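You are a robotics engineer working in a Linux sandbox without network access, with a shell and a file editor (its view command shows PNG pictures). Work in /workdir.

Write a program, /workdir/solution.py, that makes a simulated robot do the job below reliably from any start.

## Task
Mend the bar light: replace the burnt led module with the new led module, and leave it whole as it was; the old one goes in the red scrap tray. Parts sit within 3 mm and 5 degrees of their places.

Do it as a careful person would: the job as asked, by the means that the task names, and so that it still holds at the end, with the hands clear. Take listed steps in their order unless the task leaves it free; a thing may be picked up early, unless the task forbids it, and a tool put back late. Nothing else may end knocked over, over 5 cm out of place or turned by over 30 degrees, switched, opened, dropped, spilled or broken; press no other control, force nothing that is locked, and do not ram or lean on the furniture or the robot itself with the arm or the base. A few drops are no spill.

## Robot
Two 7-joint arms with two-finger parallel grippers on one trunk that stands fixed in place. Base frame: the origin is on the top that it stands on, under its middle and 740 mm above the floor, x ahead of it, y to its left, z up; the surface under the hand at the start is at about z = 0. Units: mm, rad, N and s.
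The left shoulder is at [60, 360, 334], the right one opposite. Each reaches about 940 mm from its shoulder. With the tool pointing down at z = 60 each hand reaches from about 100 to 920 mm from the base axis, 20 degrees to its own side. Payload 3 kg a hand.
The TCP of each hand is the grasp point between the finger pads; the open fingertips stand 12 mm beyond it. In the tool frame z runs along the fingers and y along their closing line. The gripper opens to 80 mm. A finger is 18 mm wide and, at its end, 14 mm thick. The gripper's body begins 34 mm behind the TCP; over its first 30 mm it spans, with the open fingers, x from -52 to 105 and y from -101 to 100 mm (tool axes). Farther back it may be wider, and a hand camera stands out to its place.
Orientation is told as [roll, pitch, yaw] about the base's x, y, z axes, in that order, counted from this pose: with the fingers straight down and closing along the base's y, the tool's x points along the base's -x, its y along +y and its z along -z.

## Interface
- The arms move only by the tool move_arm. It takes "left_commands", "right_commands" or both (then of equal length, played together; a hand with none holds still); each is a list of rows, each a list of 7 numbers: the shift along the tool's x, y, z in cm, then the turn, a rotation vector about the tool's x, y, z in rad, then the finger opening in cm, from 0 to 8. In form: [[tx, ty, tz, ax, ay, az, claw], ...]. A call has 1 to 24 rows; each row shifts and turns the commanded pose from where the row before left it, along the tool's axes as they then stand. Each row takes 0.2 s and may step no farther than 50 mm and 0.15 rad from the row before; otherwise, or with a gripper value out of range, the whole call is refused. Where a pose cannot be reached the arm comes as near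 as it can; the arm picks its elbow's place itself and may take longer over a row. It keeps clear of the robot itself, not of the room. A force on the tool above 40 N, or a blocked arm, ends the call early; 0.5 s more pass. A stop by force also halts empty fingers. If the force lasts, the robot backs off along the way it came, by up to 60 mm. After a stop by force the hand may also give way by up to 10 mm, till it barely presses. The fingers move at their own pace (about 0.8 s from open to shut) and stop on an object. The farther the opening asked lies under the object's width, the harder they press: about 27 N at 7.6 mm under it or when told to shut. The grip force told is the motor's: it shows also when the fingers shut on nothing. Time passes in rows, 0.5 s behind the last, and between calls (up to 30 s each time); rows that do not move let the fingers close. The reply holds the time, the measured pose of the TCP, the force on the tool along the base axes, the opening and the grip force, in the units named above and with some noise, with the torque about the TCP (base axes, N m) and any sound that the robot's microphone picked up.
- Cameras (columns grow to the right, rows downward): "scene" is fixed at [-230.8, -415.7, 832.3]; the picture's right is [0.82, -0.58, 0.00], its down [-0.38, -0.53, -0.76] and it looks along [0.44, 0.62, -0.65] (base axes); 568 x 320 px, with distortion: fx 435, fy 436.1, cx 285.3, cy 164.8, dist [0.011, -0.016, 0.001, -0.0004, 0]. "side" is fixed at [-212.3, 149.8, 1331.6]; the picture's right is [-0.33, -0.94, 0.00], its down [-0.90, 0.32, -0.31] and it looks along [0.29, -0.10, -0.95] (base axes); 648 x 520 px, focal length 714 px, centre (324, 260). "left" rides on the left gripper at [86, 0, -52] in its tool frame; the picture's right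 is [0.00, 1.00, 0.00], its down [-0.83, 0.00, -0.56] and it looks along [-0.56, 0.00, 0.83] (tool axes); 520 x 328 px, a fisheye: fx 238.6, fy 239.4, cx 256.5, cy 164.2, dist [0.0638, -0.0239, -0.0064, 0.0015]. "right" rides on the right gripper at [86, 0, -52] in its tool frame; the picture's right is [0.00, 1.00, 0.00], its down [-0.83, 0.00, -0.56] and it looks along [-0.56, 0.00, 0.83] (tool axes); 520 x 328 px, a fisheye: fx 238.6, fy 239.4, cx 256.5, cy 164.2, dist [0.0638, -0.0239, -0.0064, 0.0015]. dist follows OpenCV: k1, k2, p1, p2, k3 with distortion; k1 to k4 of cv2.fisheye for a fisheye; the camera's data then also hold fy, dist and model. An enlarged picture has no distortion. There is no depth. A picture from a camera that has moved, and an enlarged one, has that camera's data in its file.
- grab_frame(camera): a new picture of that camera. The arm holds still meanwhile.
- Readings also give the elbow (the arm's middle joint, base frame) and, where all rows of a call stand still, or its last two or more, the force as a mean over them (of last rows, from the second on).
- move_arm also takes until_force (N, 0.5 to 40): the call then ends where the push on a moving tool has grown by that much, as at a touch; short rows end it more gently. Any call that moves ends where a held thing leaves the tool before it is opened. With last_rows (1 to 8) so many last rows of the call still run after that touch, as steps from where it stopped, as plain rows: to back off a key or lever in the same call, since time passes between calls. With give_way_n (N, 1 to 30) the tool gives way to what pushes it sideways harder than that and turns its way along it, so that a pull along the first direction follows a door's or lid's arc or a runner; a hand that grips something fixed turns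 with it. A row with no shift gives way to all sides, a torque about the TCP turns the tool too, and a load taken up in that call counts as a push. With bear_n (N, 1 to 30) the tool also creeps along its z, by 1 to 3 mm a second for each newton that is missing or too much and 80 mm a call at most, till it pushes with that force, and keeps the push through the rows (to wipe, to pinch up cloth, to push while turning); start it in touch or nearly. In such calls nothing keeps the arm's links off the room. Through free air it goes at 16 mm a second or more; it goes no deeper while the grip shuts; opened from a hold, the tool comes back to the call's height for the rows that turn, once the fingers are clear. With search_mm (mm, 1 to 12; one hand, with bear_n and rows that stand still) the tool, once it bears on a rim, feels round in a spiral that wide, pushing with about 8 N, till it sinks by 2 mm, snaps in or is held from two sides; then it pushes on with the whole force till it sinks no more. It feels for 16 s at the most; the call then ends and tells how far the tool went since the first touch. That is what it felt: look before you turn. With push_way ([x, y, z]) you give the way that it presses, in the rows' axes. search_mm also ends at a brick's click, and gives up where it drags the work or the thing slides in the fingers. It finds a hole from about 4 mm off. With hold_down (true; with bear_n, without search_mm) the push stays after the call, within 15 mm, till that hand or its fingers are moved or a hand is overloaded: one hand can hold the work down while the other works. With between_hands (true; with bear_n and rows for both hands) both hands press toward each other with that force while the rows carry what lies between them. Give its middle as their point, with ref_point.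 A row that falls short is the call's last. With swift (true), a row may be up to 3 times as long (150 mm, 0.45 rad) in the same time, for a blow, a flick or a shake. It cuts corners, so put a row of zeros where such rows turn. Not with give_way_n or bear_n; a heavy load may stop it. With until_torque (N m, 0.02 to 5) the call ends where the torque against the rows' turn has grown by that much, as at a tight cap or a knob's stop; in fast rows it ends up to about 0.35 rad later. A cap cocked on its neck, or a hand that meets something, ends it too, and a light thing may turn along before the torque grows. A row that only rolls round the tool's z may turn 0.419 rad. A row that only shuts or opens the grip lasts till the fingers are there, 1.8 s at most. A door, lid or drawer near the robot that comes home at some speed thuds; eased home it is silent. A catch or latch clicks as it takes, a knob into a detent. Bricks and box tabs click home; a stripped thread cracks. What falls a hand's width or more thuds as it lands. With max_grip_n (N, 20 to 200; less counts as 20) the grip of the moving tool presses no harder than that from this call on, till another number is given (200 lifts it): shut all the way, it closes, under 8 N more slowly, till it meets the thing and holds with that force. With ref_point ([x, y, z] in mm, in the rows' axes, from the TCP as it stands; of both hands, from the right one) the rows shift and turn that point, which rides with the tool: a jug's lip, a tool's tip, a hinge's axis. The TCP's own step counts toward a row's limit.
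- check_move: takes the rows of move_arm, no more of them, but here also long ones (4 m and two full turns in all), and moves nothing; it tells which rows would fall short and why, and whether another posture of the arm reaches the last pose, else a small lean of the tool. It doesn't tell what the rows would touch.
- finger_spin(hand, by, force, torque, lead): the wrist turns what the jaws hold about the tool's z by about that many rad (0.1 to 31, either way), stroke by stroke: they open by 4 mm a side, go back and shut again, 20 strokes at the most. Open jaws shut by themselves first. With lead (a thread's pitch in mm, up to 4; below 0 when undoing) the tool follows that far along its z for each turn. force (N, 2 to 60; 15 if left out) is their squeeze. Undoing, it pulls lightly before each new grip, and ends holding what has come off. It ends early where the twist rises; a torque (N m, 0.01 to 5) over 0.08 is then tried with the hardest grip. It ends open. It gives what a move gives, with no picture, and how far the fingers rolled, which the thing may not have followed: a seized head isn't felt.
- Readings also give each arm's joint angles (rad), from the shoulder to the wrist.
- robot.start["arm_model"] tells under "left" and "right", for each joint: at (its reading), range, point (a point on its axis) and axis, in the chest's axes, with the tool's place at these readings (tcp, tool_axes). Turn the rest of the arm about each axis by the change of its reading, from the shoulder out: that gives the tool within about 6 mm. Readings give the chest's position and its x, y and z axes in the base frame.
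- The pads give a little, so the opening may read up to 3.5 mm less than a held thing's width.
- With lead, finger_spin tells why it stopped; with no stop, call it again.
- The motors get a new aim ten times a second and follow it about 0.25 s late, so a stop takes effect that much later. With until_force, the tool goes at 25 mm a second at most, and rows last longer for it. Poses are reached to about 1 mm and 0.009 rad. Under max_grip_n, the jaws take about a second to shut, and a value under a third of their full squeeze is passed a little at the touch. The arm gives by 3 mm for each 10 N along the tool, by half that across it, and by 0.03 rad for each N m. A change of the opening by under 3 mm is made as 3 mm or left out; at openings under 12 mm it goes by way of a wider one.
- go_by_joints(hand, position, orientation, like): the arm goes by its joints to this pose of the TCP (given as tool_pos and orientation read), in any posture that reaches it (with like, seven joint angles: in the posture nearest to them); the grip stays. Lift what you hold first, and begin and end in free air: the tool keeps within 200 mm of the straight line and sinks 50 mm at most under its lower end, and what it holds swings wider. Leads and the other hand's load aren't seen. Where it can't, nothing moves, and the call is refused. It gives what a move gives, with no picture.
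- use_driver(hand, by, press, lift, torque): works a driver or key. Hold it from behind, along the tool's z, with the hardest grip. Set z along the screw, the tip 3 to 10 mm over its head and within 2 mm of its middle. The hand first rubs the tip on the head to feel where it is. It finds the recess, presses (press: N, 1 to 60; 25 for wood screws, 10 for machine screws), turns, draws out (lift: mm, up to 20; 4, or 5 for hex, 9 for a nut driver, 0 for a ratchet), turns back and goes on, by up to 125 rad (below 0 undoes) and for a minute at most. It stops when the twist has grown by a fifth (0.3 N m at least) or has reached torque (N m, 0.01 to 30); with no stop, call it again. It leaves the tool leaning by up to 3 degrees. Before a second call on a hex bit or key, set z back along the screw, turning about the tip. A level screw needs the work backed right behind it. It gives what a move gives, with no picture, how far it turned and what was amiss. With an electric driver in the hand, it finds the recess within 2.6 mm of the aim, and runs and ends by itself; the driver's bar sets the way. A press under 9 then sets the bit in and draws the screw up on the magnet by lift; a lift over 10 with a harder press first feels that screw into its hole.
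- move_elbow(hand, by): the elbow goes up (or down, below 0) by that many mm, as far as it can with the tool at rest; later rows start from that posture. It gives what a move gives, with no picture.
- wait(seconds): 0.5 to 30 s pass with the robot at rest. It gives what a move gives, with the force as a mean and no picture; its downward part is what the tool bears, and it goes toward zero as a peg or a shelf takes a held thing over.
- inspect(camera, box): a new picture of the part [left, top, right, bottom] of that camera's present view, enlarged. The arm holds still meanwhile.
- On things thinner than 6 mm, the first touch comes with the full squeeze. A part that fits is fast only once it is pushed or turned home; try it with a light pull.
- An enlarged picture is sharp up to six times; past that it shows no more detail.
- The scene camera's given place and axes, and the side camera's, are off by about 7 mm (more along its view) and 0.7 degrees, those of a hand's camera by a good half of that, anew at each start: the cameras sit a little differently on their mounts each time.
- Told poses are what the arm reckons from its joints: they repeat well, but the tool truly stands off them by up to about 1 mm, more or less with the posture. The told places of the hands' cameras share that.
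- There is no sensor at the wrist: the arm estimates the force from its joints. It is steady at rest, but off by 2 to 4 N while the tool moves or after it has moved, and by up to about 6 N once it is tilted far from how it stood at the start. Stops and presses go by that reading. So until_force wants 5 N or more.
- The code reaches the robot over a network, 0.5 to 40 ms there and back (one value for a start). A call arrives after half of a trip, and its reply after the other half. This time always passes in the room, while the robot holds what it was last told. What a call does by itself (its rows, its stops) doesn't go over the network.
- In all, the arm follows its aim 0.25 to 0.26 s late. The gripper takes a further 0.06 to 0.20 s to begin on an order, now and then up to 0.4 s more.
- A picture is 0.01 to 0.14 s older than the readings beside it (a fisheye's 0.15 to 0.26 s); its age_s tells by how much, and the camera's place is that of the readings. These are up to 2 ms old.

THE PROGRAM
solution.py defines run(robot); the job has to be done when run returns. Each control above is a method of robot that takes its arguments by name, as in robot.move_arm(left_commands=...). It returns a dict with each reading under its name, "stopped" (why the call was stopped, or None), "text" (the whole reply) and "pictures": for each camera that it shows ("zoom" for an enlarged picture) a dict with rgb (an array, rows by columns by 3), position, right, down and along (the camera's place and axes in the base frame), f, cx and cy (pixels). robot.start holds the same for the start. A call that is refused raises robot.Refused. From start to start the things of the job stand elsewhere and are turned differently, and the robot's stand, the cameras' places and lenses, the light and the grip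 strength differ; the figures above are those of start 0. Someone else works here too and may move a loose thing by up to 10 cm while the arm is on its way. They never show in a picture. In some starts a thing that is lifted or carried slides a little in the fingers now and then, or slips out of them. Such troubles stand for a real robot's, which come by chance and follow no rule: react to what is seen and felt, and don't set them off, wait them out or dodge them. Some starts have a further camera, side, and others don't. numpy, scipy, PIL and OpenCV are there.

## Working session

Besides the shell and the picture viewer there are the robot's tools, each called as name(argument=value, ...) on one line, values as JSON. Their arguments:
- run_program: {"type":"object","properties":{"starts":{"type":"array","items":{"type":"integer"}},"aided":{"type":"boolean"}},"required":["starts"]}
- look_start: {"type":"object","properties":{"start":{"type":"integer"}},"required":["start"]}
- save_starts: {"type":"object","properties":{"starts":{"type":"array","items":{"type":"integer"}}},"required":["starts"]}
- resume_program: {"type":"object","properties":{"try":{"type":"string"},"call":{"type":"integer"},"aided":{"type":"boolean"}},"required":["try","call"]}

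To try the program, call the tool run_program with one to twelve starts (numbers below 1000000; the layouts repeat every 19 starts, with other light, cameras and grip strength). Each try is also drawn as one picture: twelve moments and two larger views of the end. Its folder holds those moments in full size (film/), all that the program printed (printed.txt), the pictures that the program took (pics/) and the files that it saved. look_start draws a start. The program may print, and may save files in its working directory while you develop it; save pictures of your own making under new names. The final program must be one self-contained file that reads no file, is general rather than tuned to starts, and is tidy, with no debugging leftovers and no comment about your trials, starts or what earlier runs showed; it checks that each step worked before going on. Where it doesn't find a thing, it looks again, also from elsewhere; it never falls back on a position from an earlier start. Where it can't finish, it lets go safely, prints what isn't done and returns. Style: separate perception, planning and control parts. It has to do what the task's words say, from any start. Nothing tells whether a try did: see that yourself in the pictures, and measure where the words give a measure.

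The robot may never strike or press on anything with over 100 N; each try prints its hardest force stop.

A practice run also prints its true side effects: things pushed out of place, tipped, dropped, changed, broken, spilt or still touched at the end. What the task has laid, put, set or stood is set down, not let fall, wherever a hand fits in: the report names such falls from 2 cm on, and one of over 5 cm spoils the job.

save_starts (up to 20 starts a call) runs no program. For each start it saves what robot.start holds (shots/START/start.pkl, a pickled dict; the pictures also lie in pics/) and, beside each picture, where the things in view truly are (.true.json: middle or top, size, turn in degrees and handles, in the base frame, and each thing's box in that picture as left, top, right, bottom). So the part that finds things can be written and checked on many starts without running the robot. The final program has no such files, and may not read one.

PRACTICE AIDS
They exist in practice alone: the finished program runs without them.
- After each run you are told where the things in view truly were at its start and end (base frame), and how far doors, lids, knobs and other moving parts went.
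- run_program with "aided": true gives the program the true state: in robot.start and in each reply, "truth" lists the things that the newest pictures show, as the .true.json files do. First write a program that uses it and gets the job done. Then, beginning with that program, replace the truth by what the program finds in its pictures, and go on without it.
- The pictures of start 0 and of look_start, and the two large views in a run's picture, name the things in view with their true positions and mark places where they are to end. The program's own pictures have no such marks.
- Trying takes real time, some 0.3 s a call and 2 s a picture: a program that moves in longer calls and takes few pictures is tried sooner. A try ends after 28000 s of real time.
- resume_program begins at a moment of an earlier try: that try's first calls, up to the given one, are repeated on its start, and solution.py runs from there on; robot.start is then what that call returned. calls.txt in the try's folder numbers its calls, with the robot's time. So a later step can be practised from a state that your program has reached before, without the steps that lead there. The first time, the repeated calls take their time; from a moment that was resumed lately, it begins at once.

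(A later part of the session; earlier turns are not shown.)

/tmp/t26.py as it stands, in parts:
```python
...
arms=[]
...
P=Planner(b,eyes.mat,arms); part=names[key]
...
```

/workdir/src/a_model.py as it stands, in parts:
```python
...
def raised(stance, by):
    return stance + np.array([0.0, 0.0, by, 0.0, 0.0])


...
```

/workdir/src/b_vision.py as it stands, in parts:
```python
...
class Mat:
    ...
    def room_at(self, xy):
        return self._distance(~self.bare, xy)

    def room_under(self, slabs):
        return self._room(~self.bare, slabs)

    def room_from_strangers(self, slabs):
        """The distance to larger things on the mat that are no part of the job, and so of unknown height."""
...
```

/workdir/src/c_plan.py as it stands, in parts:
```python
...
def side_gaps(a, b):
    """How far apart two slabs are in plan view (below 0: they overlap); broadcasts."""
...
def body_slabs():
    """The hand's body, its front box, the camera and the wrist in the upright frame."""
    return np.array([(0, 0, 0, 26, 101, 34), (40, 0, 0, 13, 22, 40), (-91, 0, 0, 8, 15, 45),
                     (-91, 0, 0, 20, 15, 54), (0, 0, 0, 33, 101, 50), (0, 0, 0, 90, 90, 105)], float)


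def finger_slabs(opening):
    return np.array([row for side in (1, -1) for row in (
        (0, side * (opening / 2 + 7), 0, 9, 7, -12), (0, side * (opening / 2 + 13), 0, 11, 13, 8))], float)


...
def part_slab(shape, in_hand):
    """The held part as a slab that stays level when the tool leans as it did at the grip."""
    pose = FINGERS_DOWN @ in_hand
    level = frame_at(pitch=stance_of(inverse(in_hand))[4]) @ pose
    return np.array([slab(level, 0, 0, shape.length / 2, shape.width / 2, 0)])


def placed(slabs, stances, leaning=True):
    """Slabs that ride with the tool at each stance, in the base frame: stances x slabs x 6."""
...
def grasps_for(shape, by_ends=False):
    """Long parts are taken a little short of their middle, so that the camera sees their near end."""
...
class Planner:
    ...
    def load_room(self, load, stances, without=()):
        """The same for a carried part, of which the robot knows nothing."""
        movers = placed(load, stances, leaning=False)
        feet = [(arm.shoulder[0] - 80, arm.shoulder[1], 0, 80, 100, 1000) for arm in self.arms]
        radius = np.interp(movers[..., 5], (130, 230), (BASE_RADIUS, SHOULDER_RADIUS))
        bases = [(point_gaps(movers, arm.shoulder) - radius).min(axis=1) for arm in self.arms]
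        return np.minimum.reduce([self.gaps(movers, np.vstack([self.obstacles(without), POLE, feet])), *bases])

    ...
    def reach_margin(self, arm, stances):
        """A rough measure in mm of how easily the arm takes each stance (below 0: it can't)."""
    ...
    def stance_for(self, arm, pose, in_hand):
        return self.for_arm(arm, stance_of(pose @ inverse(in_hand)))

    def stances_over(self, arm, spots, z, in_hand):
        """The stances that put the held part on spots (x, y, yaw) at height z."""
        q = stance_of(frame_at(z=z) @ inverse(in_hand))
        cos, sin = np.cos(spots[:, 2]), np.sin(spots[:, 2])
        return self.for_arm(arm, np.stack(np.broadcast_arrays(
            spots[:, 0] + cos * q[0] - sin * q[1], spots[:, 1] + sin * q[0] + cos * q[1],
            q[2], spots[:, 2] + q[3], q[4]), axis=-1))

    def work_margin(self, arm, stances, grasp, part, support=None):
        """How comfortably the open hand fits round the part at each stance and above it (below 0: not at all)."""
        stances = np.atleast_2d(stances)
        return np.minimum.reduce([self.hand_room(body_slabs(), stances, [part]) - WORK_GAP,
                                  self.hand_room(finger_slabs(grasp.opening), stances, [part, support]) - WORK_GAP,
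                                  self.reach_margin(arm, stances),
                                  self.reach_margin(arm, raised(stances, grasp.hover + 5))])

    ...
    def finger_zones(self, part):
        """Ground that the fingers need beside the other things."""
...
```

```bash
cd /workdir && sed -n 330,600p src/b_vision.py; cat src/dev.py; cat /tmp/t26.py; cat /tmp/ed.py; cat build.sh
```

```text
    for yaw in np.linspace(0, 2 * math.pi, 2 * max(18, int(radius / 2.5)), endpoint=False):
        if yaw < math.pi or not patches_repeat(patches):
            score = sum(cv2.filter2D(plans[key], -1, footprint_kernel(outlines, yaw),
                                     borderType=cv2.BORDER_CONSTANT) for key, outlines in layers.items())
            best, best_yaw = np.maximum(best, score), np.where(score > best, yaw, best_yaw)
    for _ in range(8):
        i, j = np.unravel_index(best.argmax(), best.shape)
        if best[i, j] > 0.3 * len(layers):
            yield frame_at(MAP_X[i], MAP_Y[j], z, best_yaw[i, j])
        best[max(0, i - 6):i + 7, max(0, j - 6):j + 7] = -np.inf


def patches_repeat(patches):
    """Whether the sketch looks the same after half a turn."""
    return np.abs(np.vstack([patch.corners for patch in patches]).mean(axis=0)[:2]).max() < 0.1


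class Mat:
    """Where the bare mat has been seen."""

    def __init__(self, bench):
        self.bench = bench
        self.bare = np.zeros((len(MAP_X), len(MAP_Y)), bool)

    def add(self, view):
        self.bare |= view.plan("solid", 0.0, []) < -0.5

    @staticmethod
    def _distance(blocked, xy):
        distances = CELL * cv2.distanceTransform(np.pad(~blocked, 1).astype(np.uint8), cv2.DIST_L2, 5)
        cells = np.round((xy - (MAP_X[0], MAP_Y[0])) / CELL).astype(int) + 1
        return distances[np.clip(cells[..., 0], 0, len(MAP_X) + 1), np.clip(cells[..., 1], 0, len(MAP_Y) + 1)]

    def _room(self, blocked, slabs):
        """The distance from the slabs, each taken as a row of discs, to the blocked cells."""
        across = slabs[..., 4] > slabs[..., 3]
        heading, radius = slabs[..., 2] + across * math.pi / 2, slabs[..., 3:5].min(axis=-1)
        run = (slabs[..., 3:5].max(axis=-1) - 0.6 * radius)[..., None] * np.stack([np.cos(heading), np.sin(heading)], axis=-1)
        return self._distance(blocked, np.array([slabs[..., :2] + run * share for share in np.linspace(-1, 1, 7)])).min(axis=0) - radius

    def room_at(self, xy):
        return self._distance(~self.bare, xy)

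    def room_under(self, slabs):
        return self._room(~self.bare, slabs)

    def room_from_strangers(self, slabs):
        """The distance to larger things on the mat that are no part of the job, and so of unknown height."""
        blocked = ~self.bare & (MAP_X[:, None] > 150)
        grid = np.stack(np.broadcast_arrays(MAP_X[:, None], MAP_Y, 0.0), axis=-1)
        for thing in (self.bench.housing, self.bench.tray, self.bench.leaflet, self.bench.rest, *self.bench.parts):
            if thing.pose is not None:
                x, y, _ = np.moveaxis(apply(inverse(thing.pose), grid), -1, 0)
                blocked &= (abs(x) > thing.shape.length / 2 + 25) | (abs(y) > thing.shape.width / 2 + 25)
        return self._room(cv2.morphologyEx(blocked.astype(np.uint8), cv2.MORPH_OPEN, np.ones((9, 9), np.uint8)) > 0, slabs)


class Eyes:
    """Keeps the bench up to date from the hand cameras' pictures."""

    def __init__(self, robot, bench, mat):
        self.robot, self.bench, self.mat = robot, bench, mat
        self.cameras = {"left": Camera(), "right": Camera()}

    def look(self, arm):
        picture = self.robot.grab_frame(camera=arm.name)["pictures"][arm.name]
        view = View(picture, self.cameras[arm.name], arm.tool, arm.opening)
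        if arm.held is not None:
            view.load = self.solids_of(arm.held, arm.tool @ arm.in_hand, 3.0)
        self.mat.add(view)
        return view

    # ---- what things look like

    def kept_slots(self):
        """The seats of the modules that stay in the light, once it is known which those are."""
        seat = self.bench.burnt.seat
        return [] if seat is None else [module_seat(slot) for slot in (-1, 0, 1) if slot * SLOT_PITCH != seat[0, 3]]

    def sketch(self, thing):
        shape = thing.shape
        if shape is HOUSING:
            return self.light_sketch()
        if shape is COVER:
            return [box_patch("white", DIFFUSER.length, DIFFUSER.width, COVER.height, COVER.height - FRAME.height)]
        if shape is LEAFLET:
            return [box_patch("solid", shape.length, shape.width, 0.0)]
        if shape is TRAY:
            return [box_patch("red", shape.length, shape.width, shape.height),
                    box_patch("solid", shape.length - 2 * TRAY_TAPER, shape.width - 2 * TRAY_TAPER, 0.0)]
        if thing is self.bench.spare:
            body = box_patch("white", shape.length, shape.width, shape.height, shape.height, rounding=0.0)
            return led_patches() + [body] * (not thing.seated)
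        return [box_patch("orange" if shape is CLIP else "grey", shape.length, shape.width, shape.height, shape.height)]

    def light_sketch(self):
        """The housing's shiny sides mirror the mat, so only its upper faces count."""
        bench, patches = self.bench, []
        for clip in bench.clips:
            if clip.seated:
                patches += [patch.moved(clip.seat) for patch in self.sketch(clip)]
            else:
                middle = math.copysign(PEG_X, clip.seat[0, 3])
                patches.append(box_patch("solid", BLOCK_LENGTH, HOUSING.width, BLOCK_TOP, x=middle, rounding=0.0))
        if bench.cover.seated:
            return patches + [patch.moved(bench.cover.seat, weight=0.25) for patch in self.sketch(bench.cover)]
        seats = self.kept_slots() + ([bench.spare.seat] if bench.spare.seated else [])
        return (patches + [box_patch("solid", 2 * BLOCK_INNER, HOUSING.width, BED_TOP)]
                + [patch.moved(seat) for seat in seats for patch in led_patches()])

    def solids_of(self, thing, pose, swell=-1.0):
        shape = thing.shape
        if shape is LEAFLET:
            tilt = math.atan2(1, LEAFLET_LEAN)
            sheet = LEAFLET.height / math.sin(tilt)
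            face = pose @ frame_at(y=-shape.width / 2, roll=tilt) @ frame_at(y=sheet / 2, z=-8)
            return [solid(face, shape.length + 10, sheet, 6, swell)]
        if shape is HOUSING:
            modules = self.kept_slots() or [module_seat(slot) for slot in (-1, 0, 1)]
            boxes = ([(0, 0, shape.length, shape.width, BED_TOP)]
                     + [(end * PEG_X, 0, BLOCK_LENGTH, shape.width, BLOCK_TOP) for end in (1, -1)]
                     + [(seat[0, 3], 0, MODULE.length, MODULE.width, BED_TOP + MODULE.height) for seat in modules])
        elif shape is COVER:
            boxes = [(0, 0, FRAME.length, FRAME.width, FRAME.height), (0, 0, DIFFUSER.length, DIFFUSER.width, COVER.height)]
        elif shape is TRAY:
            length, width = shape.length - 2 * TRAY_TAPER, shape.width - 2 * TRAY_TAPER
            boxes = [(0, 0, length, width, TRAY_FLOOR)] + [
                wall for side in (1, -1) for wall in ((side * (length / 2 - 2), 0, 4, width, shape.height),
                                                      (0, side * (width / 2 - 2), length, 4, shape.height))]
        else:
            boxes = [(0, 0, shape.length, shape.width, shape.height)]
        return [solid(pose @ frame_at(x, y), *size, swell) for x, y, *size in boxes]

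    def solids(self, thing, pose):
        """All that may block the view if the thing were at that pose (None: leaving it out)."""
        bench, solids = self.bench, []
        for other in (bench.leaflet, bench.housing, bench.tray, *bench.parts):
            if other is thing:
                place = pose
            elif thing is bench.housing and other.seated:
                place = None if pose is None or other.seat is None else pose @ other.seat
            else:
                place = None if other.carried or other.lost else other.pose
            if place is not None:
                solids += self.solids_of(other, place)
        return solids

    # ---- measuring

    def fit(self, thing, views, guess, play, **options):
        def solids_at(view, pose):
            return self.solids(thing, pose) + view.hand + ([] if thing.carried else view.load)
        return fit_outline(views, self.sketch(thing), guess, play, solids_at, **options)

    def levels(self, thing):
        """The heights at which the thing may lie; a part that has not been seen yet waits on its rest."""
        if thing not in self.bench.parts:
            return [0.0]
        if thing.pose is None:
            return [REST_TOP]
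        return [REST_TOP] * (thing is self.bench.spare) + [0.0] + ([] if thing.seat is None else [thing.seat[2, 3]])

    def settle(self, thing, views, guess, **options):
        """Fits the thing; a loose part that is seen from close by is put on the level that it lies on."""
        if thing in self.bench.parts:
            fit = self.fit(thing, views, guess, ANY_HEIGHT, **options)
            if fit.sound and fit.doubt[2] < 0.8:
                guess = fit.pose.copy()
                levels = [TRAY_FLOOR] if self.bench.over_tray(guess) else self.levels(thing)
                level = min(levels, key=lambda z: abs(z - guess[2, 3]))
                if abs(level - guess[2, 3]) < 4:
                    guess[2, 3] = level
        return self.fit(thing, views, guess, ON_LEVEL, **options)

    def turned(self, thing, pose):
        """Of two poses that look alike, that nearer to the thing's last one; the leaflet faces the robot."""
        usual = thing.pose if thing.pose is not None else frame_at(yaw=-math.pi / 2)
        alike = patches_repeat(self.sketch(thing))
        return pose @ frame_at(yaw=math.pi) if alike and pose[:2, 0] @ usual[:2, 0] < 0 else pose

    def is_twin(self, thing, pose):
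        """Whether another thing that looks the same is known to be there."""
        bench = self.bench
        twins = [part.pose for part in bench.parts if part is not thing and part.shape is thing.shape
                 and part.pose is not None and not part.carried and not part.lost]
        if thing.shape is MODULE:
            twins += [bench.housing.pose @ seat for seat in self.kept_slots()]
        return any(np.hypot(*(twin[:2, 3] - pose[:2, 3])) < 20 for twin in twins)

    def find(self, thing, views):
        """The best fit anywhere in the views, or None."""
        patches, solids, fits = self.sketch(thing), self.solids(thing, None), []
        for z in self.levels(thing):
            guesses = (guess for guess in search_plan(views, patches, z, solids) if not self.is_twin(thing, guess))
            for guess in islice(guesses, 3):
                fit = self.settle(thing, views, self.turned(thing, guess), reaches=WIDE_REACHES)
                if fit.sure and fit.hits >= FEWEST_TO_KNOW and not self.is_twin(thing, fit.pose):
                    fits.append(fit)
            if any(fit.support > 0.8 for fit in fits):
                break
        return max(fits, key=lambda fit: fit.hits * fit.support, default=None)

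    def locate(self, thing, views):
        """Measures the thing where it is believed to be, else searches the views; gives the fit or None."""
        fits = [] if thing.pose is None else [self.settle(thing, views, thing.pose).held_to(thing.pose)]
        if thing.lost or not any(fit.sure for fit in fits):
            fits.append(self.find(thing, views))
        best = max((fit for fit in fits if fit and (fit.sure if thing.lost else fit.sound)),
                   key=lambda fit: fit.hits * fit.support, default=None)
        if best:
            self.bench.move(thing, best.pose)
        return best

    def locate_among(self, thing, views):
        """Finds the thing in any one of the views, then measures it in all that show it well."""
        if not any(self.locate(thing, [view]) for view in views):
            return False
        showing = [view for view in views if self.settle(thing, [view], thing.pose, reaches=WIDE_REACHES).sure]
        fit = self.settle(thing, showing, thing.pose, reaches=WIDE_REACHES) if showing else None
        if fit and fit.sure:
            self.bench.move(thing, fit.pose)
        return True

    def calibrate(self, arm, views):
        """Finds how the camera sits on the hand, from views of the light from several sides."""
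        housing, camera = self.bench.housing, self.cameras[arm.name]
        camera.calibrated = True
        fit = self.fit(housing, views, housing.pose, ON_LEVEL, reaches=(16, 10, 6, 3, 1.5), camera=camera)
        if len(views) >= 3 and fit.sure and fit.support >= 0.8:
            self.bench.move(housing, fit.pose)
        else:
            camera.mount, camera.calibrated = np.eye(4), False
        return camera.calibrated

    def measure_hold(self, arm, view):
        """Measures how the part sits in the fingers; tells whether it was seen there."""
        if arm.held is self.bench.burnt:
            return False    # its outline is unclear, and it has no seat to meet
        by_ends = abs(arm.in_hand[1, 0]) > 0.7
        play = IN_FINGERS[[1, 0, 2, 3, 5, 4]] if by_ends else IN_FINGERS
        fit = max((self.fit(arm.held, [view], view.tool @ arm.in_hand, play, reaches=reaches)
                   for reaches in (REACHES, WIDE_REACHES)), key=lambda fit: fit.hits * fit.support)
        if not fit.sound or fit.support < 0.55 or drift(fit.pose, view.tool @ arm.in_hand) > LONGEST_SLIDE:
            return False
        arm.in_hand = inverse(view.tool) @ fit.pose
        view.load = self.solids_of(arm.held, fit.pose, 1.5)
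        return True

    def in_seat(self, part, views):
        fit = self.fit(part, views, part.pose, ANY_HEIGHT)
        off = np.abs(apply(inverse(part.pose), fit.pose[:3, 3]))
        return fit.sound and (off < 2.5 + fit.doubt[:3]).all()

    def burnt_slot(self, view):
        """The slot of the one module whose LEDs are not all yellow, if all three are in view."""
        housing, lit = self.bench.housing, {}
        for slot in (-1, 0, 1):
            points = apply(housing.pose @ module_seat(slot), [patch.corners.mean(axis=0) for patch in led_patches()])
            pixels, shown = view.shows(points, self.solids(housing, housing.pose) + view.hand)
            if shown.sum() < 5:
                return None
            lit[slot] = (view.sample(view.colours["yellow"], pixels[None, shown]) > 0.5).mean()
        scorched = [slot for slot, share in lit.items() if share < 0.8]
        return scorched[0] if len(scorched) == 1 else None


# ---------------------------------------------------------------- dev hooks
import pickle, sys, time, traceback


class Spy:
    """Wraps the robot: logs calls, records pictures with the state."""
    def __init__(self, robot):
        self._r = robot; self.start = robot.start; self.Refused = robot.Refused
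        self.job = None; self.shots = []; self.log = []; self.n = 0; self.seen = {}; self.t = 0; self.checks = 0; self.failed = 0; self.last = robot.start
    def state(self):
        b = self.job.bench
        names = dict(housing=b.housing, clip0=b.clips[0], clip1=b.clips[1], cover=b.cover, burnt=b.burnt, spare=b.spare, rest=b.rest, tray=b.tray, leaflet=b.leaflet)
        st = {k: dict(pose=v.pose, seat=v.seat, seated=v.seated, lost=v.lost) for k, v in names.items()}
        arm = self.job.working
        st["held"] = next((k for k, v in names.items() if arm is not None and v is arm.held), None)
        st["in_hand"] = None if arm is None else arm.in_hand
        return st
    def __getattr__(self, name):
        f = getattr(self._r, name)
        def call(**kw):
            if self.n > 900 or self.failed > 60: raise SystemError("too long")
            r = f(**kw); self.n += 1
            stack = "/".join(fr.name for fr in traceback.extract_stack()[:-1] if fr.name not in ("_run_module_as_main", "_run_code", "MAIN", "views_from", "look_from", "transfer", "deliver", "step", "<module>", "run", "_send", "mend", "call", "<genexpr>", "<listcomp>", "wrapped"))[-70:]
            self.t = r.get("t", self.t)
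            if name == "check_move":
                self.checks += 1
                if "would fall short" in r["text"]: self.failed += 1; self.log.append(f"{self.n} check {stack} {r['text'][:300]!r}")
                return r
            if "left_tool_pos" in r: self.last = r
            h = "left" if "left_commands" in kw or kw.get("camera") == "left" else "right"
            heard = [l for l in r["text"].splitlines() if l.startswith("heard")]
            self.log.append(f"{self.n} t={self.t} {name} {h} {stack} pos={r.get(h+'_tool_pos')} o={r.get(h+'_orientation')} F={r.get(h+'_ft_force')} open={r.get(h+'_opening')} {r['stopped'] or ''} {heard or ''} {'OUT OF REACH' if 'out of reach' in r['text'] else ''}")
            if r["stopped"] and "until_force" not in kw: print(f"  #{self.n} STOP {stack[-40:]}: {r['stopped'][:90]}")
            if any("pop" not in l and "snap" not in l for l in heard): print(f"  #{self.n}", heard)
            for cam, p in (r.get("pictures") or {}).items():
                if name in ("grab_frame", "inspect"):
                    p = dict(p); p["png"] = cv2.imencode(".png", p.pop("rgb"))[1]
                    self.shots.append(dict(n=self.n, cam=kw["camera"], kind=cam, pic=p, stack=stack, truth=r.get("truth"), state=self.state(),
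                                           reply={k: v for k, v in self.last.items() if k not in ("pictures", "truth", "text")}))
            if name == "grab_frame" and r.get("truth"):
                self.log.append("      " + "; ".join(f"{t['name'][:9]} {t['centre']} {t['yaw']} {t['tilt']}" for t in r["truth"] if "centre" in t and any(k in t["name"] for k in ("led", "clip", "glare", "opal", "housing", "red", "rest"))))
            return r
        return call


_Job = Job


def run(robot):
    spy = Spy(robot); t0 = time.time()
    job = spy.job = Job(spy)
    for arm in job.arms:
        def feel(*a, _f=arm.feel_in, _arm=arm):
            p = _arm.stance; _f(*a); print(f"  #{spy.n} feel_in", np.round(_arm.stance - p, 1)[:3])
        arm.feel_in = feel
    for name in ("pick", "place", "hunt"):
        def wrapped(*a, _f=getattr(job, name), _n=name):
            d = [getattr(x, "label", None) or getattr(x, "name", None) or (x.kind + ("*" if x.taker else "") if hasattr(x, "kind") else f"g{x.shift:.0f}/{x.turn:.1f}/{x.lean}") for x in a if not isinstance(x, tuple)]
            spy.log.append(f"== {_n} {d}")
            if _n != "place": print(f"#{spy.n} {_n}", *d, end="; " if _n == "pick" else "\n")
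            else: print(d[1])
            return _f(*a)
        setattr(job, name, wrapped)
    try:
        MAIN(job)
    except Exception:
        traceback.print_exc(file=sys.stdout)
    finally:
        print("calls", spy.n, "checks", spy.checks, "failed", spy.failed, "pics", len(spy.shots), "t", spy.t, "real", round(time.time() - t0), "cpu", round(time.process_time()))
        pickle.dump(spy.shots, open("shots.pkl", "wb")); open("log.txt", "w").write("\n".join(spy.log))


def MAIN(job):
    job.mend(); job.leave(); print("UNDONE:", job.left_undone())
exec(open('/workdir/vt.py').read())
run=sys.argv[1]; key=sys.argv[2]
S=load(run); eyes,_=calib(run,S); b=eyes.bench
for s in S:
    st=s["state"]; names=setstate(b,st); v=mkview(s,eyes.cameras)
    if st["held"]: v.load=eyes.solids_of(names[st["held"]],v.tool@st["in_hand"],3)
    eyes.mat.add(v)
class A: pass
arms=[]
for n,side in (("right",-1),("left",1)):
    a=A(); a.name=n; a.side=side; a.shoulder=np.array([60,360*side],float); a.held=None; arms.append(a)
for k,t in names.items(): t.carried=False
b.rest.pose=b.spare.pose@frame_at(z=-12)
P=Planner(b,eyes.mat,arms); part=names[key]
print([(k,None if t.pose is None else t.pose[:3,3].round(),t.seated) for k,t in names.items()])
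for arm in arms:
    for g in grasps_for(part.shape):
        o=P.stance_for(arm,part.pose,g.in_hand); m=P.work_margin(arm,o,g,part,b.housing)[0]
        print(arm.name,g.shift,round(g.turn,1),"margin %.1f"%m, "reach %.1f"%P.reach_margin(arm,o)[0], [(round(c),p[:2,3].round(),round(yaw_of(p),2)) for c,p in P.free_places(arm,part,g,g.in_hand,o)] if m>0 else "")
im=np.repeat(eyes.mat.bare[::-1,::-1,None],3,2).astype(np.uint8)*160; im=cv2.resize(im,None,fx=3,fy=3,interpolation=0)
for k,t in [x for x in names.items() if x[1].pose is not None]:
    c=apply(t.pose,np.array([(-1,-1,0),(1,-1,0),(1,1,0),(-1,1,0)])*[t.shape.length/2,t.shape.width/2,0])
    cv2.polylines(im,[np.c_[600-c[:,1],570-c[:,0]].astype(np.int32)],True,(0,0,255),1)
cv2.imwrite("v/b.png",im)
def sub(p, a, b):
    p='/workdir/src/'+{'M':'a_model','V':'b_vision','P':'c_plan','C':'d_control','T':'e_task','D':'dev','S':'stub_vision'}[p]+'.py'
    s=open(p).read(); assert s.count(a)==1, (p, a, s.count(a)); open(p,'w').write(s.replace(a,b))
#!/bin/bash
# build.sh stub|dev|final [extra file]
cd /workdir/src
case $1 in
 stub) cat a_model.py stub_vision.py c_plan.py d_control.py e_task.py dev.py $2 > ../solution.py;;
 dev) cat a_model.py b_vision.py c_plan.py d_control.py e_task.py dev.py $2 > ../solution.py;;
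 final) cat a_model.py b_vision.py c_plan.py d_control.py e_task.py > ../solution.py;;
esac
python3 -c "import ast;ast.parse(open('/workdir/solution.py').read())" && wc -l ../solution.py
```

```bash
cd /workdir && ls runs | tail -15 && cp -r src src_bak5 && cat vt.py | head -60 && cat > /tmp/t27.py <<'EOF'
exec(open('/tmp/t26.py').read())
arm=arms[0]
for g in grasps_for(part.shape):
    o=P.stance_for(arm,part.pose,g.in_hand); m=P.work_margin(arm,o,g,part,b.housing)[0]
    if m<=0: continue
    shape=part.shape; in_hand=g.in_hand
    spots = np.stack(np.meshgrid(np.arange(30, 460, 12.0), np.arange(-520, 521, 12.0), np.arange(-12, 12) * math.pi / 12), axis=-1).reshape(-1, 3)
    spots = spots[P.mat.room_at(spots[:, :2]) > shape.width / 2 + 10]; print("bare",len(spots))
    st=P.stances_over(arm,spots,0.0,in_hand); load=part_slab(shape,in_hand)
    low = np.vstack([load, finger_slabs(g.opening)[::2]])
    C=dict(reach70=P.reach_margin(arm,raised(st,70))-12, zones=side_gaps(placed(load, st, False), P.finger_zones(part)).min(axis=1),
      under=P.mat.room_under(placed(low, st, False)).min(axis=1)-8, work=P.work_margin(arm,st,g,None)-4, load=P.load_room(load,st,[part])-14,
      strangers=P.mat.room_from_strangers(placed(body_slabs()[:3], st)).min(axis=1))
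    M=np.array(list(C.values()))
    print(g.shift,g.turn,{k:int((v>0).sum()) for k,v in C.items()})
    for i,k in enumerate(C):
        ok=(np.delete(M,i,0)>0).all(0)
        if ok.any():
            j=np.flatnonzero(ok)[M[i,ok].argmax()]; print("  without",k,ok.sum(),"best",M[i,j].round(1),spots[j].round(2))
    j=M.min(0).argmax(); print("  best overall",M[:,j].round(1),spots[j].round(2))
EOF
python3 /tmp/t27.py 031_start25 cover
```

```text
026_start20
027_start28
028_start22
029_start19
030_start37
031_start21
031_start24
031_start25
031_start26
031_start31
031_start36
031_start38
031_start41
031_start47
031_start56
"""offline vision test helpers"""
import pickle, sys, time, glob
src = "".join(open(f"/workdir/src/{n}.py").read() for n in ("a_model", "b_vision", "c_plan"))
exec(compile(src, "all", "exec"))
def load(run):
    shots = [s for s in pickle.load(open(f"/workdir/runs/{run}/shots.pkl", "rb")) if s["kind"] != "zoom"]
    if run < "024":
        for s in shots:
            l = s["state"]["leaflet"]
            if l["pose"] is not None: l["pose"] = l["pose"] @ frame_at(0, 96.5)
    return shots
def mkview(s, cams):
    p = dict(s["pic"]); p["rgb"] = cv2.imdecode(p["png"], 1)
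    r = s["reply"]; n = s["cam"]
    roll, pitch, yaw = r[n + "_orientation"]
    tool = frame_at(*r[n + "_tool_pos"], yaw, pitch, roll) @ FINGERS_DOWN
    v = View(p, cams[n], tool, r[n + "_opening"]); v.raw = p["rgb"]
    return v
def tpose(t):
    return frame_at(t["centre"][0], t["centre"][1], t["foot_top_z"][0], math.radians(t["yaw"]))
def sheet(imgs, path, cols=3, scale=1):
    imgs = [cv2.resize(np.clip(i, 0, 255).astype(np.uint8), None, fx=scale, fy=scale) if scale != 1 else np.clip(i, 0, 255).astype(np.uint8) for i in imgs]
    while len(imgs) % cols: imgs.append(imgs[0] * 0)
    cv2.imwrite(path, np.vstack([np.hstack(imgs[i:i + cols]) for i in range(0, len(imgs), cols)])[..., ::-1])
RUNS = ["013_start0", "013_start5", "016_start1", "016_start3", "016_start9", "016_start10", "016_start15", "016_start16"]
class FakeArm:
    def __init__(s, name): s.name = name
def setstate(b, st):
    names = dict(housing=b.housing, clip0=b.clips[0], clip1=b.clips[1], cover=b.cover, burnt=b.burnt, spare=b.spare, rest=b.rest, tray=b.tray, leaflet=b.leaflet)
    for k, t in names.items():
        t.pose, t.seat, t.seated = st[k]["pose"], st[k]["seat"], st[k]["seated"]; t.carried = st["held"] == k
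    return names
def draw(eyes, thing, view, pose, scale=2, reach=2):
    im = cv2.resize(view.raw, None, fx=scale, fy=scale, interpolation=cv2.INTER_CUBIC)
    for m in match_outline(view, eyes.sketch(thing), pose, eyes.solids(thing, pose) + view.hand + ([] if thing.carried else view.load), reach):
        px = view.project(apply(pose, m.points)); miss = m.misses(pose, view.camera.mount)
        for p, e, i in zip(px, miss, m.inside):
            col = (0, 255, 255) if abs(e) < 1.5 else (255, 0, 0) if not i else (0, 0, 255) if np.isnan(e) else (255, 0, 255)
            cv2.circle(im, tuple(np.round(((p + .5) * scale - .5) * 16).astype(int)), 20, col, -1, cv2.LINE_AA, 4)
    return im
def diff(p, q):
    d = inverse(q) @ p
    return np.round([*d[:3, 3], np.degrees(wrap(yaw_of(d), math.pi))], 1)
def show(f): return f"hits {f.hits} sup {f.support:.2f} wrong {f.wrong:.2f} doubt {np.round(f.doubt[:3],2)}"
def calib(run, S=None, verbose=False):
    S = S or load(run); b = Bench(); eyes = Eyes(None, b, Mat(b)); out = {}
    for name in ("right", "left"):
        ss = [s for s in S if s["cam"] == name and "calibrate" in s["stack"]]
        setstate(b, ss[-1]["state"]); views = [mkview(s, eyes.cameras) for s in ss]
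        truth = b.housing.pose; cam = eyes.cameras[name]; cam.calibrated = True; t0 = time.time()
        f = eyes.fit(b.housing, views, truth @ frame_at(3, -3, 0, 0.02), ON_LEVEL, reaches=(16, 10, 6, 3, 1.5), camera=cam)
        if verbose: print(run, name, len(views), show(f), "err", diff(f.pose, truth), "mount", np.round(cam.mount[:3, 3], 1), np.round(np.degrees(Rotation.from_matrix(cam.mount[:3, :3]).as_rotvec()), 2), f"{time.time()-t0:.1f}s")
        out[name] = (views, f)
    return eyes, out
TN = dict(housing="bar light housing", clip0="end clip", clip1="end clip", cover="glare frame", burnt="burnt led module", spare="led module", tray="red scrap tray", leaflet="leaflet")
def true_pose(s, key, near):
    c = [t for t in s["truth"] or [] if t["name"] == TN[key]]
    if not c: return None
    t = min(c, key=lambda t: np.hypot(*(np.array(t["centre"][:2]) - near[:2, 3])))
    p = frame_at(t["centre"][0], t["centre"][1], (t["foot_top_z"][0] + t["foot_top_z"][1] + t["centre"][2]) / 3 - t["size"][2] / 2, math.radians(t["yaw"]))
[('housing', array([187., 172.,   0.]), False), ('clip0', array([234.,  96.,   0.]), False), ('clip1', array([306.,  73.,   0.]), False), ('cover', array([187., 172.,  16.]), True), ('burnt', None, True), ('spare', array([281., 372.,  12.]), False), ('rest', array([281., 372.,   0.]), False), ('tray', array([225., -39.,   0.]), False), ('leaflet', array([457.,  49.,   0.]), False)]
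right -18 0.0 margin 20.0 reach 22.4 []
right -18 3.1 margin 19.6 reach 27.0 []
right -28 0.0 margin 20.0 reach 22.4 []
right -28 3.1 margin 17.9 reach 30.1 []
right -38 0.0 margin 20.0 reach 22.4 []
right -38 3.1 margin 17.9 reach 33.8 []
left -18 0.0 margin -68.5 reach -48.6 
left -18 3.1 margin -62.4 reach -43.3 
left -28 0.0 margin -69.2 reach -49.3 
left -28 3.1 margin -59.8 reach -41.0 
left -38 0.0 margin -69.6 reach -49.6 
left -38 3.1 margin -56.9 reach -38.3 
bare 37680
-18 0.0 {'reach70': 7981, 'zones': 21544, 'under': 12152, 'work': 1436, 'load': 14084, 'strangers': 30064}
  without reach70 1 best -12.2 [ 306.   -220.     -3.14]
  without under 4 best -30.0 [ 390. -328.    0.]
  without work 18 best -11.0 [ 42.   164.     0.79]
  without strangers 7 best -26.0 [ 354.   -412.      2.36]
  best overall [ 7.7  1.5  6.  -3.  15.5 -2. ] [ 42.   164.     0.52]
bare 37680
-18 3.141592653589793 {'reach70': 7981, 'zones': 21544, 'under': 12152, 'work': 1436, 'load': 14084, 'strangers': 30064}
  without reach70 1 best -12.2 [ 306. -220.    0.]
  without under 4 best -30.0 [ 390.   -328.     -3.14]
  without work 18 best -11.0 [ 42.   164.    -2.36]
  without strangers 7 best -26.0 [ 354.   -412.     -0.79]
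  best overall [ 7.7  1.5  6.  -3.  15.5 -2. ] [ 42.   164.    -2.62]
bare 37680
-28 0.0 {'reach70': 8103, 'zones': 21544, 'under': 12164, 'work': 1372, 'load': 14084, 'strangers': 29753}
  without reach70 3 best -9.6 [ 90.   -88.    -1.57]
  without under 1 best -30.0 [ 3.90e+02 -2.92e+02 -2.60e-01]
  without work 20 best -3.0 [ 54.   176.     0.52]
  without strangers 13 best -8.0 [ 330.   -268.     -2.62]
  best overall [ 0.5  1.7 16.8 -3.  15.7  1. ] [ 54.   176.     0.52]
bare 37680
-28 3.141592653589793 {'reach70': 8103, 'zones': 21544, 'under': 12164, 'work': 1372, 'load': 14084, 'strangers': 29753}
  without reach70 3 best -9.6 [ 90.   -88.     1.57]
  without under 1 best -30.0 [ 390.   -292.      2.88]
  without work 20 best -3.0 [ 54.   176.    -2.62]
  without strangers 13 best -8.0 [ 330.   -268.      0.52]
  best overall [ 0.5  1.7 16.8 -3.  15.7  1. ] [ 54.   176.    -2.62]
bare 37680
-38 0.0 {'reach70': 8248, 'zones': 21544, 'under': 12161, 'work': 1354, 'load': 14084, 'strangers': 29129}
  without reach70 3 best -11.6 [  90.   -100.     -1.57]
  without work 29 best -8.7 [ 54.   188.     0.79]
  without strangers 16 best -8.0 [ 330.   -280.     -2.62]
  best overall [ 0.3 63.1 12.  -5.1 -4.4  1. ] [ 294.   -208.     -3.14]
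bare 37680
-38 3.141592653589793 {'reach70': 8248, 'zones': 21544, 'under': 12161, 'work': 1354, 'load': 14084, 'strangers': 29129}
  without reach70 3 best -11.6 [  90.   -100.      1.57]
  without work 29 best -8.7 [ 54.   188.    -2.36]
  without strangers 16 best -8.0 [ 330.   -280.      0.52]
  best overall [ 0.3 63.1 12.  -5.1 -4.4  1. ] [ 294. -208.    0.]
```

```bash
cd /workdir && ls runs/031_start25/ runs/031_start25/film | head -40
```

```text
runs/031_start25/:
calls.txt
film
film.png
log.txt
pics
printed.txt
shots.pkl
solution.py

runs/031_start25/film:
00_0s.png
01_19s.png
02_31s.png
03_54s.png
04_71s.png
05_91s.png
06_102s.png
07_123s.png
08_137s.png
09_161s.png
10_180s.png
11_204s.png
```

View /workdir/v/b.png

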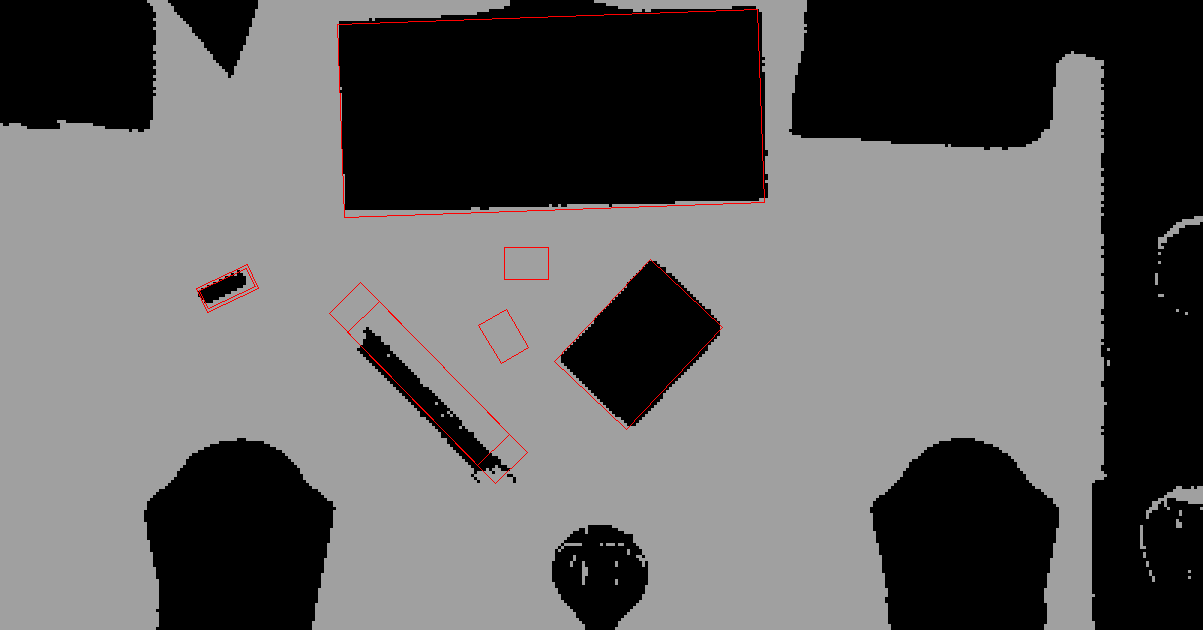

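```bash
cd /workdir && cat fk.sh; ls *.py; cat src/stub_vision.py; cat fake.py
```

```text
#!/bin/bash
python3 fake.py "$@" 2>&1 | sed -E 's/#[0-9]+ pick //; s/ module//; s/end //; s/\/0\.0;/;/; s/ \{.*//; s/ checks.*real/ real/; s/left/L/; s/right/R/' | tr '\n' '|' | sed 's/=====/\n=/g' | cut -c1-${W:-520}; echo
e1.py
explib.py
fake.py
mm.py
montage.py
rel.py
solution.py
tools_list.py
vt.py


class Mat:
    """stub: bare mat = rectangle minus strangers"""
    def __init__(self, bench): pass
    def room_at(self, xy):
        r = np.minimum.reduce([xy[..., 0] - 10, 400 - xy[..., 0], 480 - abs(xy[..., 1])])
        for c, rad in (((0, 0), 60), ((40, 360), 110), ((40, -360), 110)):
            r = np.minimum(r, np.hypot(xy[..., 0] - c[0], xy[..., 1] - c[1]) - rad)
        return r
    def room_under(self, slabs):
        return self.room_at(slabs[..., :2]) - slabs[..., 4]
    def room_from_strangers(self, slabs):
        return side_gaps(slabs, np.array([500, 440, 0, 80, 220, 0.]))


class Eyes:
    def __init__(self, robot, bench, mat):
        self.robot, self.bench, self.mat = robot, bench, mat
        self.truth = {}
    def look(self, arm):
        reply = self.robot.grab_frame(camera=arm.name)
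        return reply["truth"]
    @staticmethod
    def pose(t, near=None, period=math.pi):
        yaw = math.radians(t["yaw"])
        if near is not None:
            yaw = yaw_of(near) + wrap(yaw - yaw_of(near), period)
        return frame_at(t["centre"][0], t["centre"][1], round(t["centre"][2] - t["size"][2] / 2), yaw)
    def cands(self, thing, views):
        b = self.bench
        name = {HOUSING: "bar light housing", CLIP: "end clip", COVER: "glare frame", TRAY: "red scrap tray", LEAFLET: "leaflet",
                MODULE: "burnt led module" if thing is b.burnt else "led module"}[thing.shape]
        c = [t for v in views[::-1] for t in v if t["name"] == name]
        if thing is b.spare and not thing.seated:
            c = [t for t in c if b.housing.pose is None or np.abs(apply(inverse(b.housing.pose), t["centre"])[:2] / [100, 8]).max() > 1 or t["centre"][2] > 23]
        if thing.shape is CLIP:
            other = [k for k in b.clips if k is not thing][0]
            c = [t for t in c if np.hypot(*(np.array(t["centre"][:2]) - other.pose[:2, 3])) > 12]
        if thing.pose is not None:
            c.sort(key=lambda t: np.hypot(*(np.array(t["centre"][:2]) - thing.pose[:2, 3])))
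        return c
    def locate(self, thing, views):
        b = self.bench
        c = self.cands(thing, views)
        if not c:
            return None
        t = c[0]
        if t["tilt"] > 5: print("TILTED", t)
        pose = self.pose(t, thing.pose)
        if thing is b.leaflet:
            pose = self.pose(t, frame_at(yaw=-1.57)); pose[2, 3] = 0
        b.move(thing, pose)
        return type("F", (), dict(doubt=np.zeros(6)))()
    locate_among = locate
    def calibrate(self, arm, views):
        return self.locate(self.bench.housing, views[-1:])
    def measure_hold(self, arm, view):
        part = arm.held
        part.pose = arm.tool @ arm.in_hand
        b = self.bench
        name = {CLIP: "end clip", COVER: "glare frame", MODULE: "burnt led module" if part is b.burnt else "led module"}[part.shape]
        c = sorted([t for t in view if t["name"] == name], key=lambda t: np.linalg.norm(t["centre"] - part.pose[:3, 3]))
        if not c:
            print("held not in truth"); return True
        t = c[0]
        d = inverse(arm.tool)[:3, :3] @ (np.array(t["centre"]) - apply(part.pose, [0, 0, t["size"][2] / 2]))
        if abs(d).max() > 1.3 or t["tilt"] > 0:
            print("  hold off", part.label, np.round(d, 1), "tilt", t["tilt"])
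        if abs(d).max() > 25:
            return False
        d[1] = 0; d[abs(d) < 1] = 0
        arm.in_hand = frame_at(*d) @ arm.in_hand
        return True
    def in_seat(self, part, views):
        c = self.cands(part, views) if part is not self.bench.spare else sorted([t for v in views for t in v if t["name"] == "led module"], key=lambda t: np.hypot(*(np.array(t["centre"][:2]) - part.pose[:2, 3])))
        if not c:
            print("seat not in truth"); return True
        d = np.linalg.norm(self.pose(c[0])[:3, 3] - part.pose[:3, 3])
        if d > 1.6: print("  seat off", part.label, round(d, 1))
        return d < 3.5
    def burnt_slot(self, view):
        c = [t for t in view if t["name"] == "burnt led module"]
        if c:
            slot = round(apply(inverse(self.bench.housing.pose), c[0]["centre"])[0] / 60)
            print("slot", slot)
            return slot
"""Offline kinematic stand-in for the robot: checks planner logic on saved or random layouts."""
import sys, json, glob, pickle, math, time, numpy as np
from scipy.spatial.transform import Rotation as Rot
src=''.join(open(f'/workdir/src/{f}.py').read() for f in ('a_model','stub_vision','c_plan','d_control','e_task','dev'))
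G={}; exec(compile(src,'solution.py','exec'),G); globals().update({k:G[k] for k in ('frame_at','FINGERS_DOWN','inverse','apply','yaw_of')})
def layout(s):
    th={}
    for f in glob.glob(f'shots/{s}/pics/*.true.json'):
        for t in json.load(open(f))['things']: th[t['name']]=t
    H=th['bar light housing']; sc=th['scrap']; m=th['led module']; L=th['leaflet']
    return dict(H=(*H['centre'][:2],H['yaw']),T=(*sc.get('top',sc.get('centre'))[:2],sc['yaw']),M=(*m['centre'][:2],m['yaw']),L=(*L['centre'][:2],L['yaw']))
def random_layout(seed):
    rng=np.random.default_rng(seed); U=rng.uniform; sg=G['side_gaps']; pg=G['point_gaps']
    while True:
        lay=dict(H=(U(115,295),U(-110,255),-90+rng.normal()*28),M=(U(95,285),U(100,375),U(-122,-50)),L=(U(378,488),U(-100,155),U(-104,-76)))
        lay['T']=(230,rng.choice([-190,-240,-290,-290,-340,-390]),-90) if U()<.6 else (U(120,230),U(-200,-40),U(-180,180))
        B={k:np.array([lay[k][0],lay[k][1],math.radians(lay[k][2]),*h]) for k,h in dict(H=(119,22),M=(28,13),T=(70,50),L=(210,96.5)).items()}
        ks=list(B)
        if min(sg(B[a],B[b]) for i,a in enumerate(ks) for b in ks[i+1:])<25: continue
        if min(pg(B[k],p)-r for k in 'HMT' for p,r in (((0,0),85),((60,360),112),((60,-360),112)))<0: continue
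        return {k:tuple(round(float(x)) for x in v) for k,v in lay.items()}
class Fake:
    class Refused(Exception): pass
    def __init__(s,seed,lay,slot):
        s.start=pickle.load(open(f'shots/{seed}/start.pkl','rb')); s.start.pop('pictures')
        P=lambda k,z=0: frame_at(lay[k][0],lay[k][1],z,math.radians(lay[k][2]))
        H=P('H')
        s.th=[['bar light housing',H,(238,44,52)],['glare frame',H@frame_at(z=16),(186,44,18)],['end clip',H@frame_at(103,0,44),(32,44,15)],['end clip',H@frame_at(-103,0,44),(32,44,15)],
              ['burnt led module',H@frame_at(60*slot,0,16),(56,26,10)],['led module',P('M',12),(56,26,10)],['red scrap tray',P('T'),(140,100,30)],['leaflet',P('L'),(420,193,265)]]
        s.tool={h:frame_at(*s.start[h+'_tool_pos'])@FINGERS_DOWN for h in('left','right')}; s.open={'left':80,'right':80}; s.held={'left':[],'right':[]}; s.t=0
    def reply(s,text=''):
        r=dict(t=round(s.t,1),stopped=None,text=text)
        for h,T in s.tool.items():
            r[h+'_tool_pos']=np.round(T[:3,3],1).tolist(); r[h+'_orientation']=np.round(Rot.from_matrix((T@FINGERS_DOWN)[:3,:3]).as_euler('xyz'),4).tolist(); r[h+'_opening']=s.open[h]; r[h+'_joint angles']=[0]*7
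        return r
    def check_move(s,**k): return dict(text='ok')
    def go_by_joints(s,**k): return s.reply()
    def move_arm(s,left_commands=None,right_commands=None,**k):
        h='left' if left_commands else 'right'
        for r in left_commands or right_commands:
            assert np.linalg.norm(r[:3])<=5 and np.linalg.norm(r[3:6])<=0.15, r
            D=np.eye(4); D[:3,3]=np.array(r[:3])*10; D[:3,:3]=Rot.from_rotvec(r[3:6]).as_matrix(); s.tool[h]=s.tool[h]@D; s.t+=.2
            if r[6]==0 and not s.held[h]:
                T=s.tool[h]; H=s.th[0]
                c=[t for t in s.th[1:6] if (abs(apply(inverse(t[1]),T[:3,3])-[0,0,15])<[t[2][0]/2,3,4]).all()]
                if c and c[0] is s.th[1] and s.th[2][1][2,3]>40: c=[]
                c=c[:1] if c else [H]+[t for t in s.th[1:6] if abs(apply(inverse(H[1]),t[1][:3,3])[1])<3 and t[1][2,3]>14]
                s.held[h]=[(t,inverse(T)@t[1]) for t in c]; t=c[0]; s.open[h]=t[2][1] if abs(t[1][:3,1]@T[:3,1])>.7 else t[2][0]
            elif r[6]>0:
                for t,_ in s.held[h]: t[1][2,3]=min((0,4,16,44),key=lambda z:abs(z-t[1][2,3]))
                s.held[h]=[]; s.open[h]=r[6]*10
            for t,ih in s.held[h]: t[1]=s.tool[h]@ih
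        rows=left_commands or right_commands
        return s.reply('heard: snap' if k.get('until_force')==30 else 'heard: pop' if len(rows)==4 and .03<abs(rows[1][5])<.08 and abs(rows[1][2])<.06 and s.held[h] else '')
    def grab_frame(s,camera):
        return dict(stopped=None,text='',pictures={},truth=[dict(name=n,centre=np.round(apply(P,[0,0,z[2]/2]),2).tolist(),size=z,yaw=math.degrees(yaw_of(P)),tilt=0) for n,P,z in s.th])
if __name__=='__main__':
    import os
    for a in sys.argv[1:]:
        seed,slot=map(int,(a+':0').split(':')[:2]); lay=layout(seed) if seed<19 else random_layout(seed); slot=slot if seed<19 else seed%3-1; f=Fake(seed%19,lay,slot); print('=====',a,lay)
        os.chdir('/tmp'); G['run'](f); os.chdir('/workdir')
```

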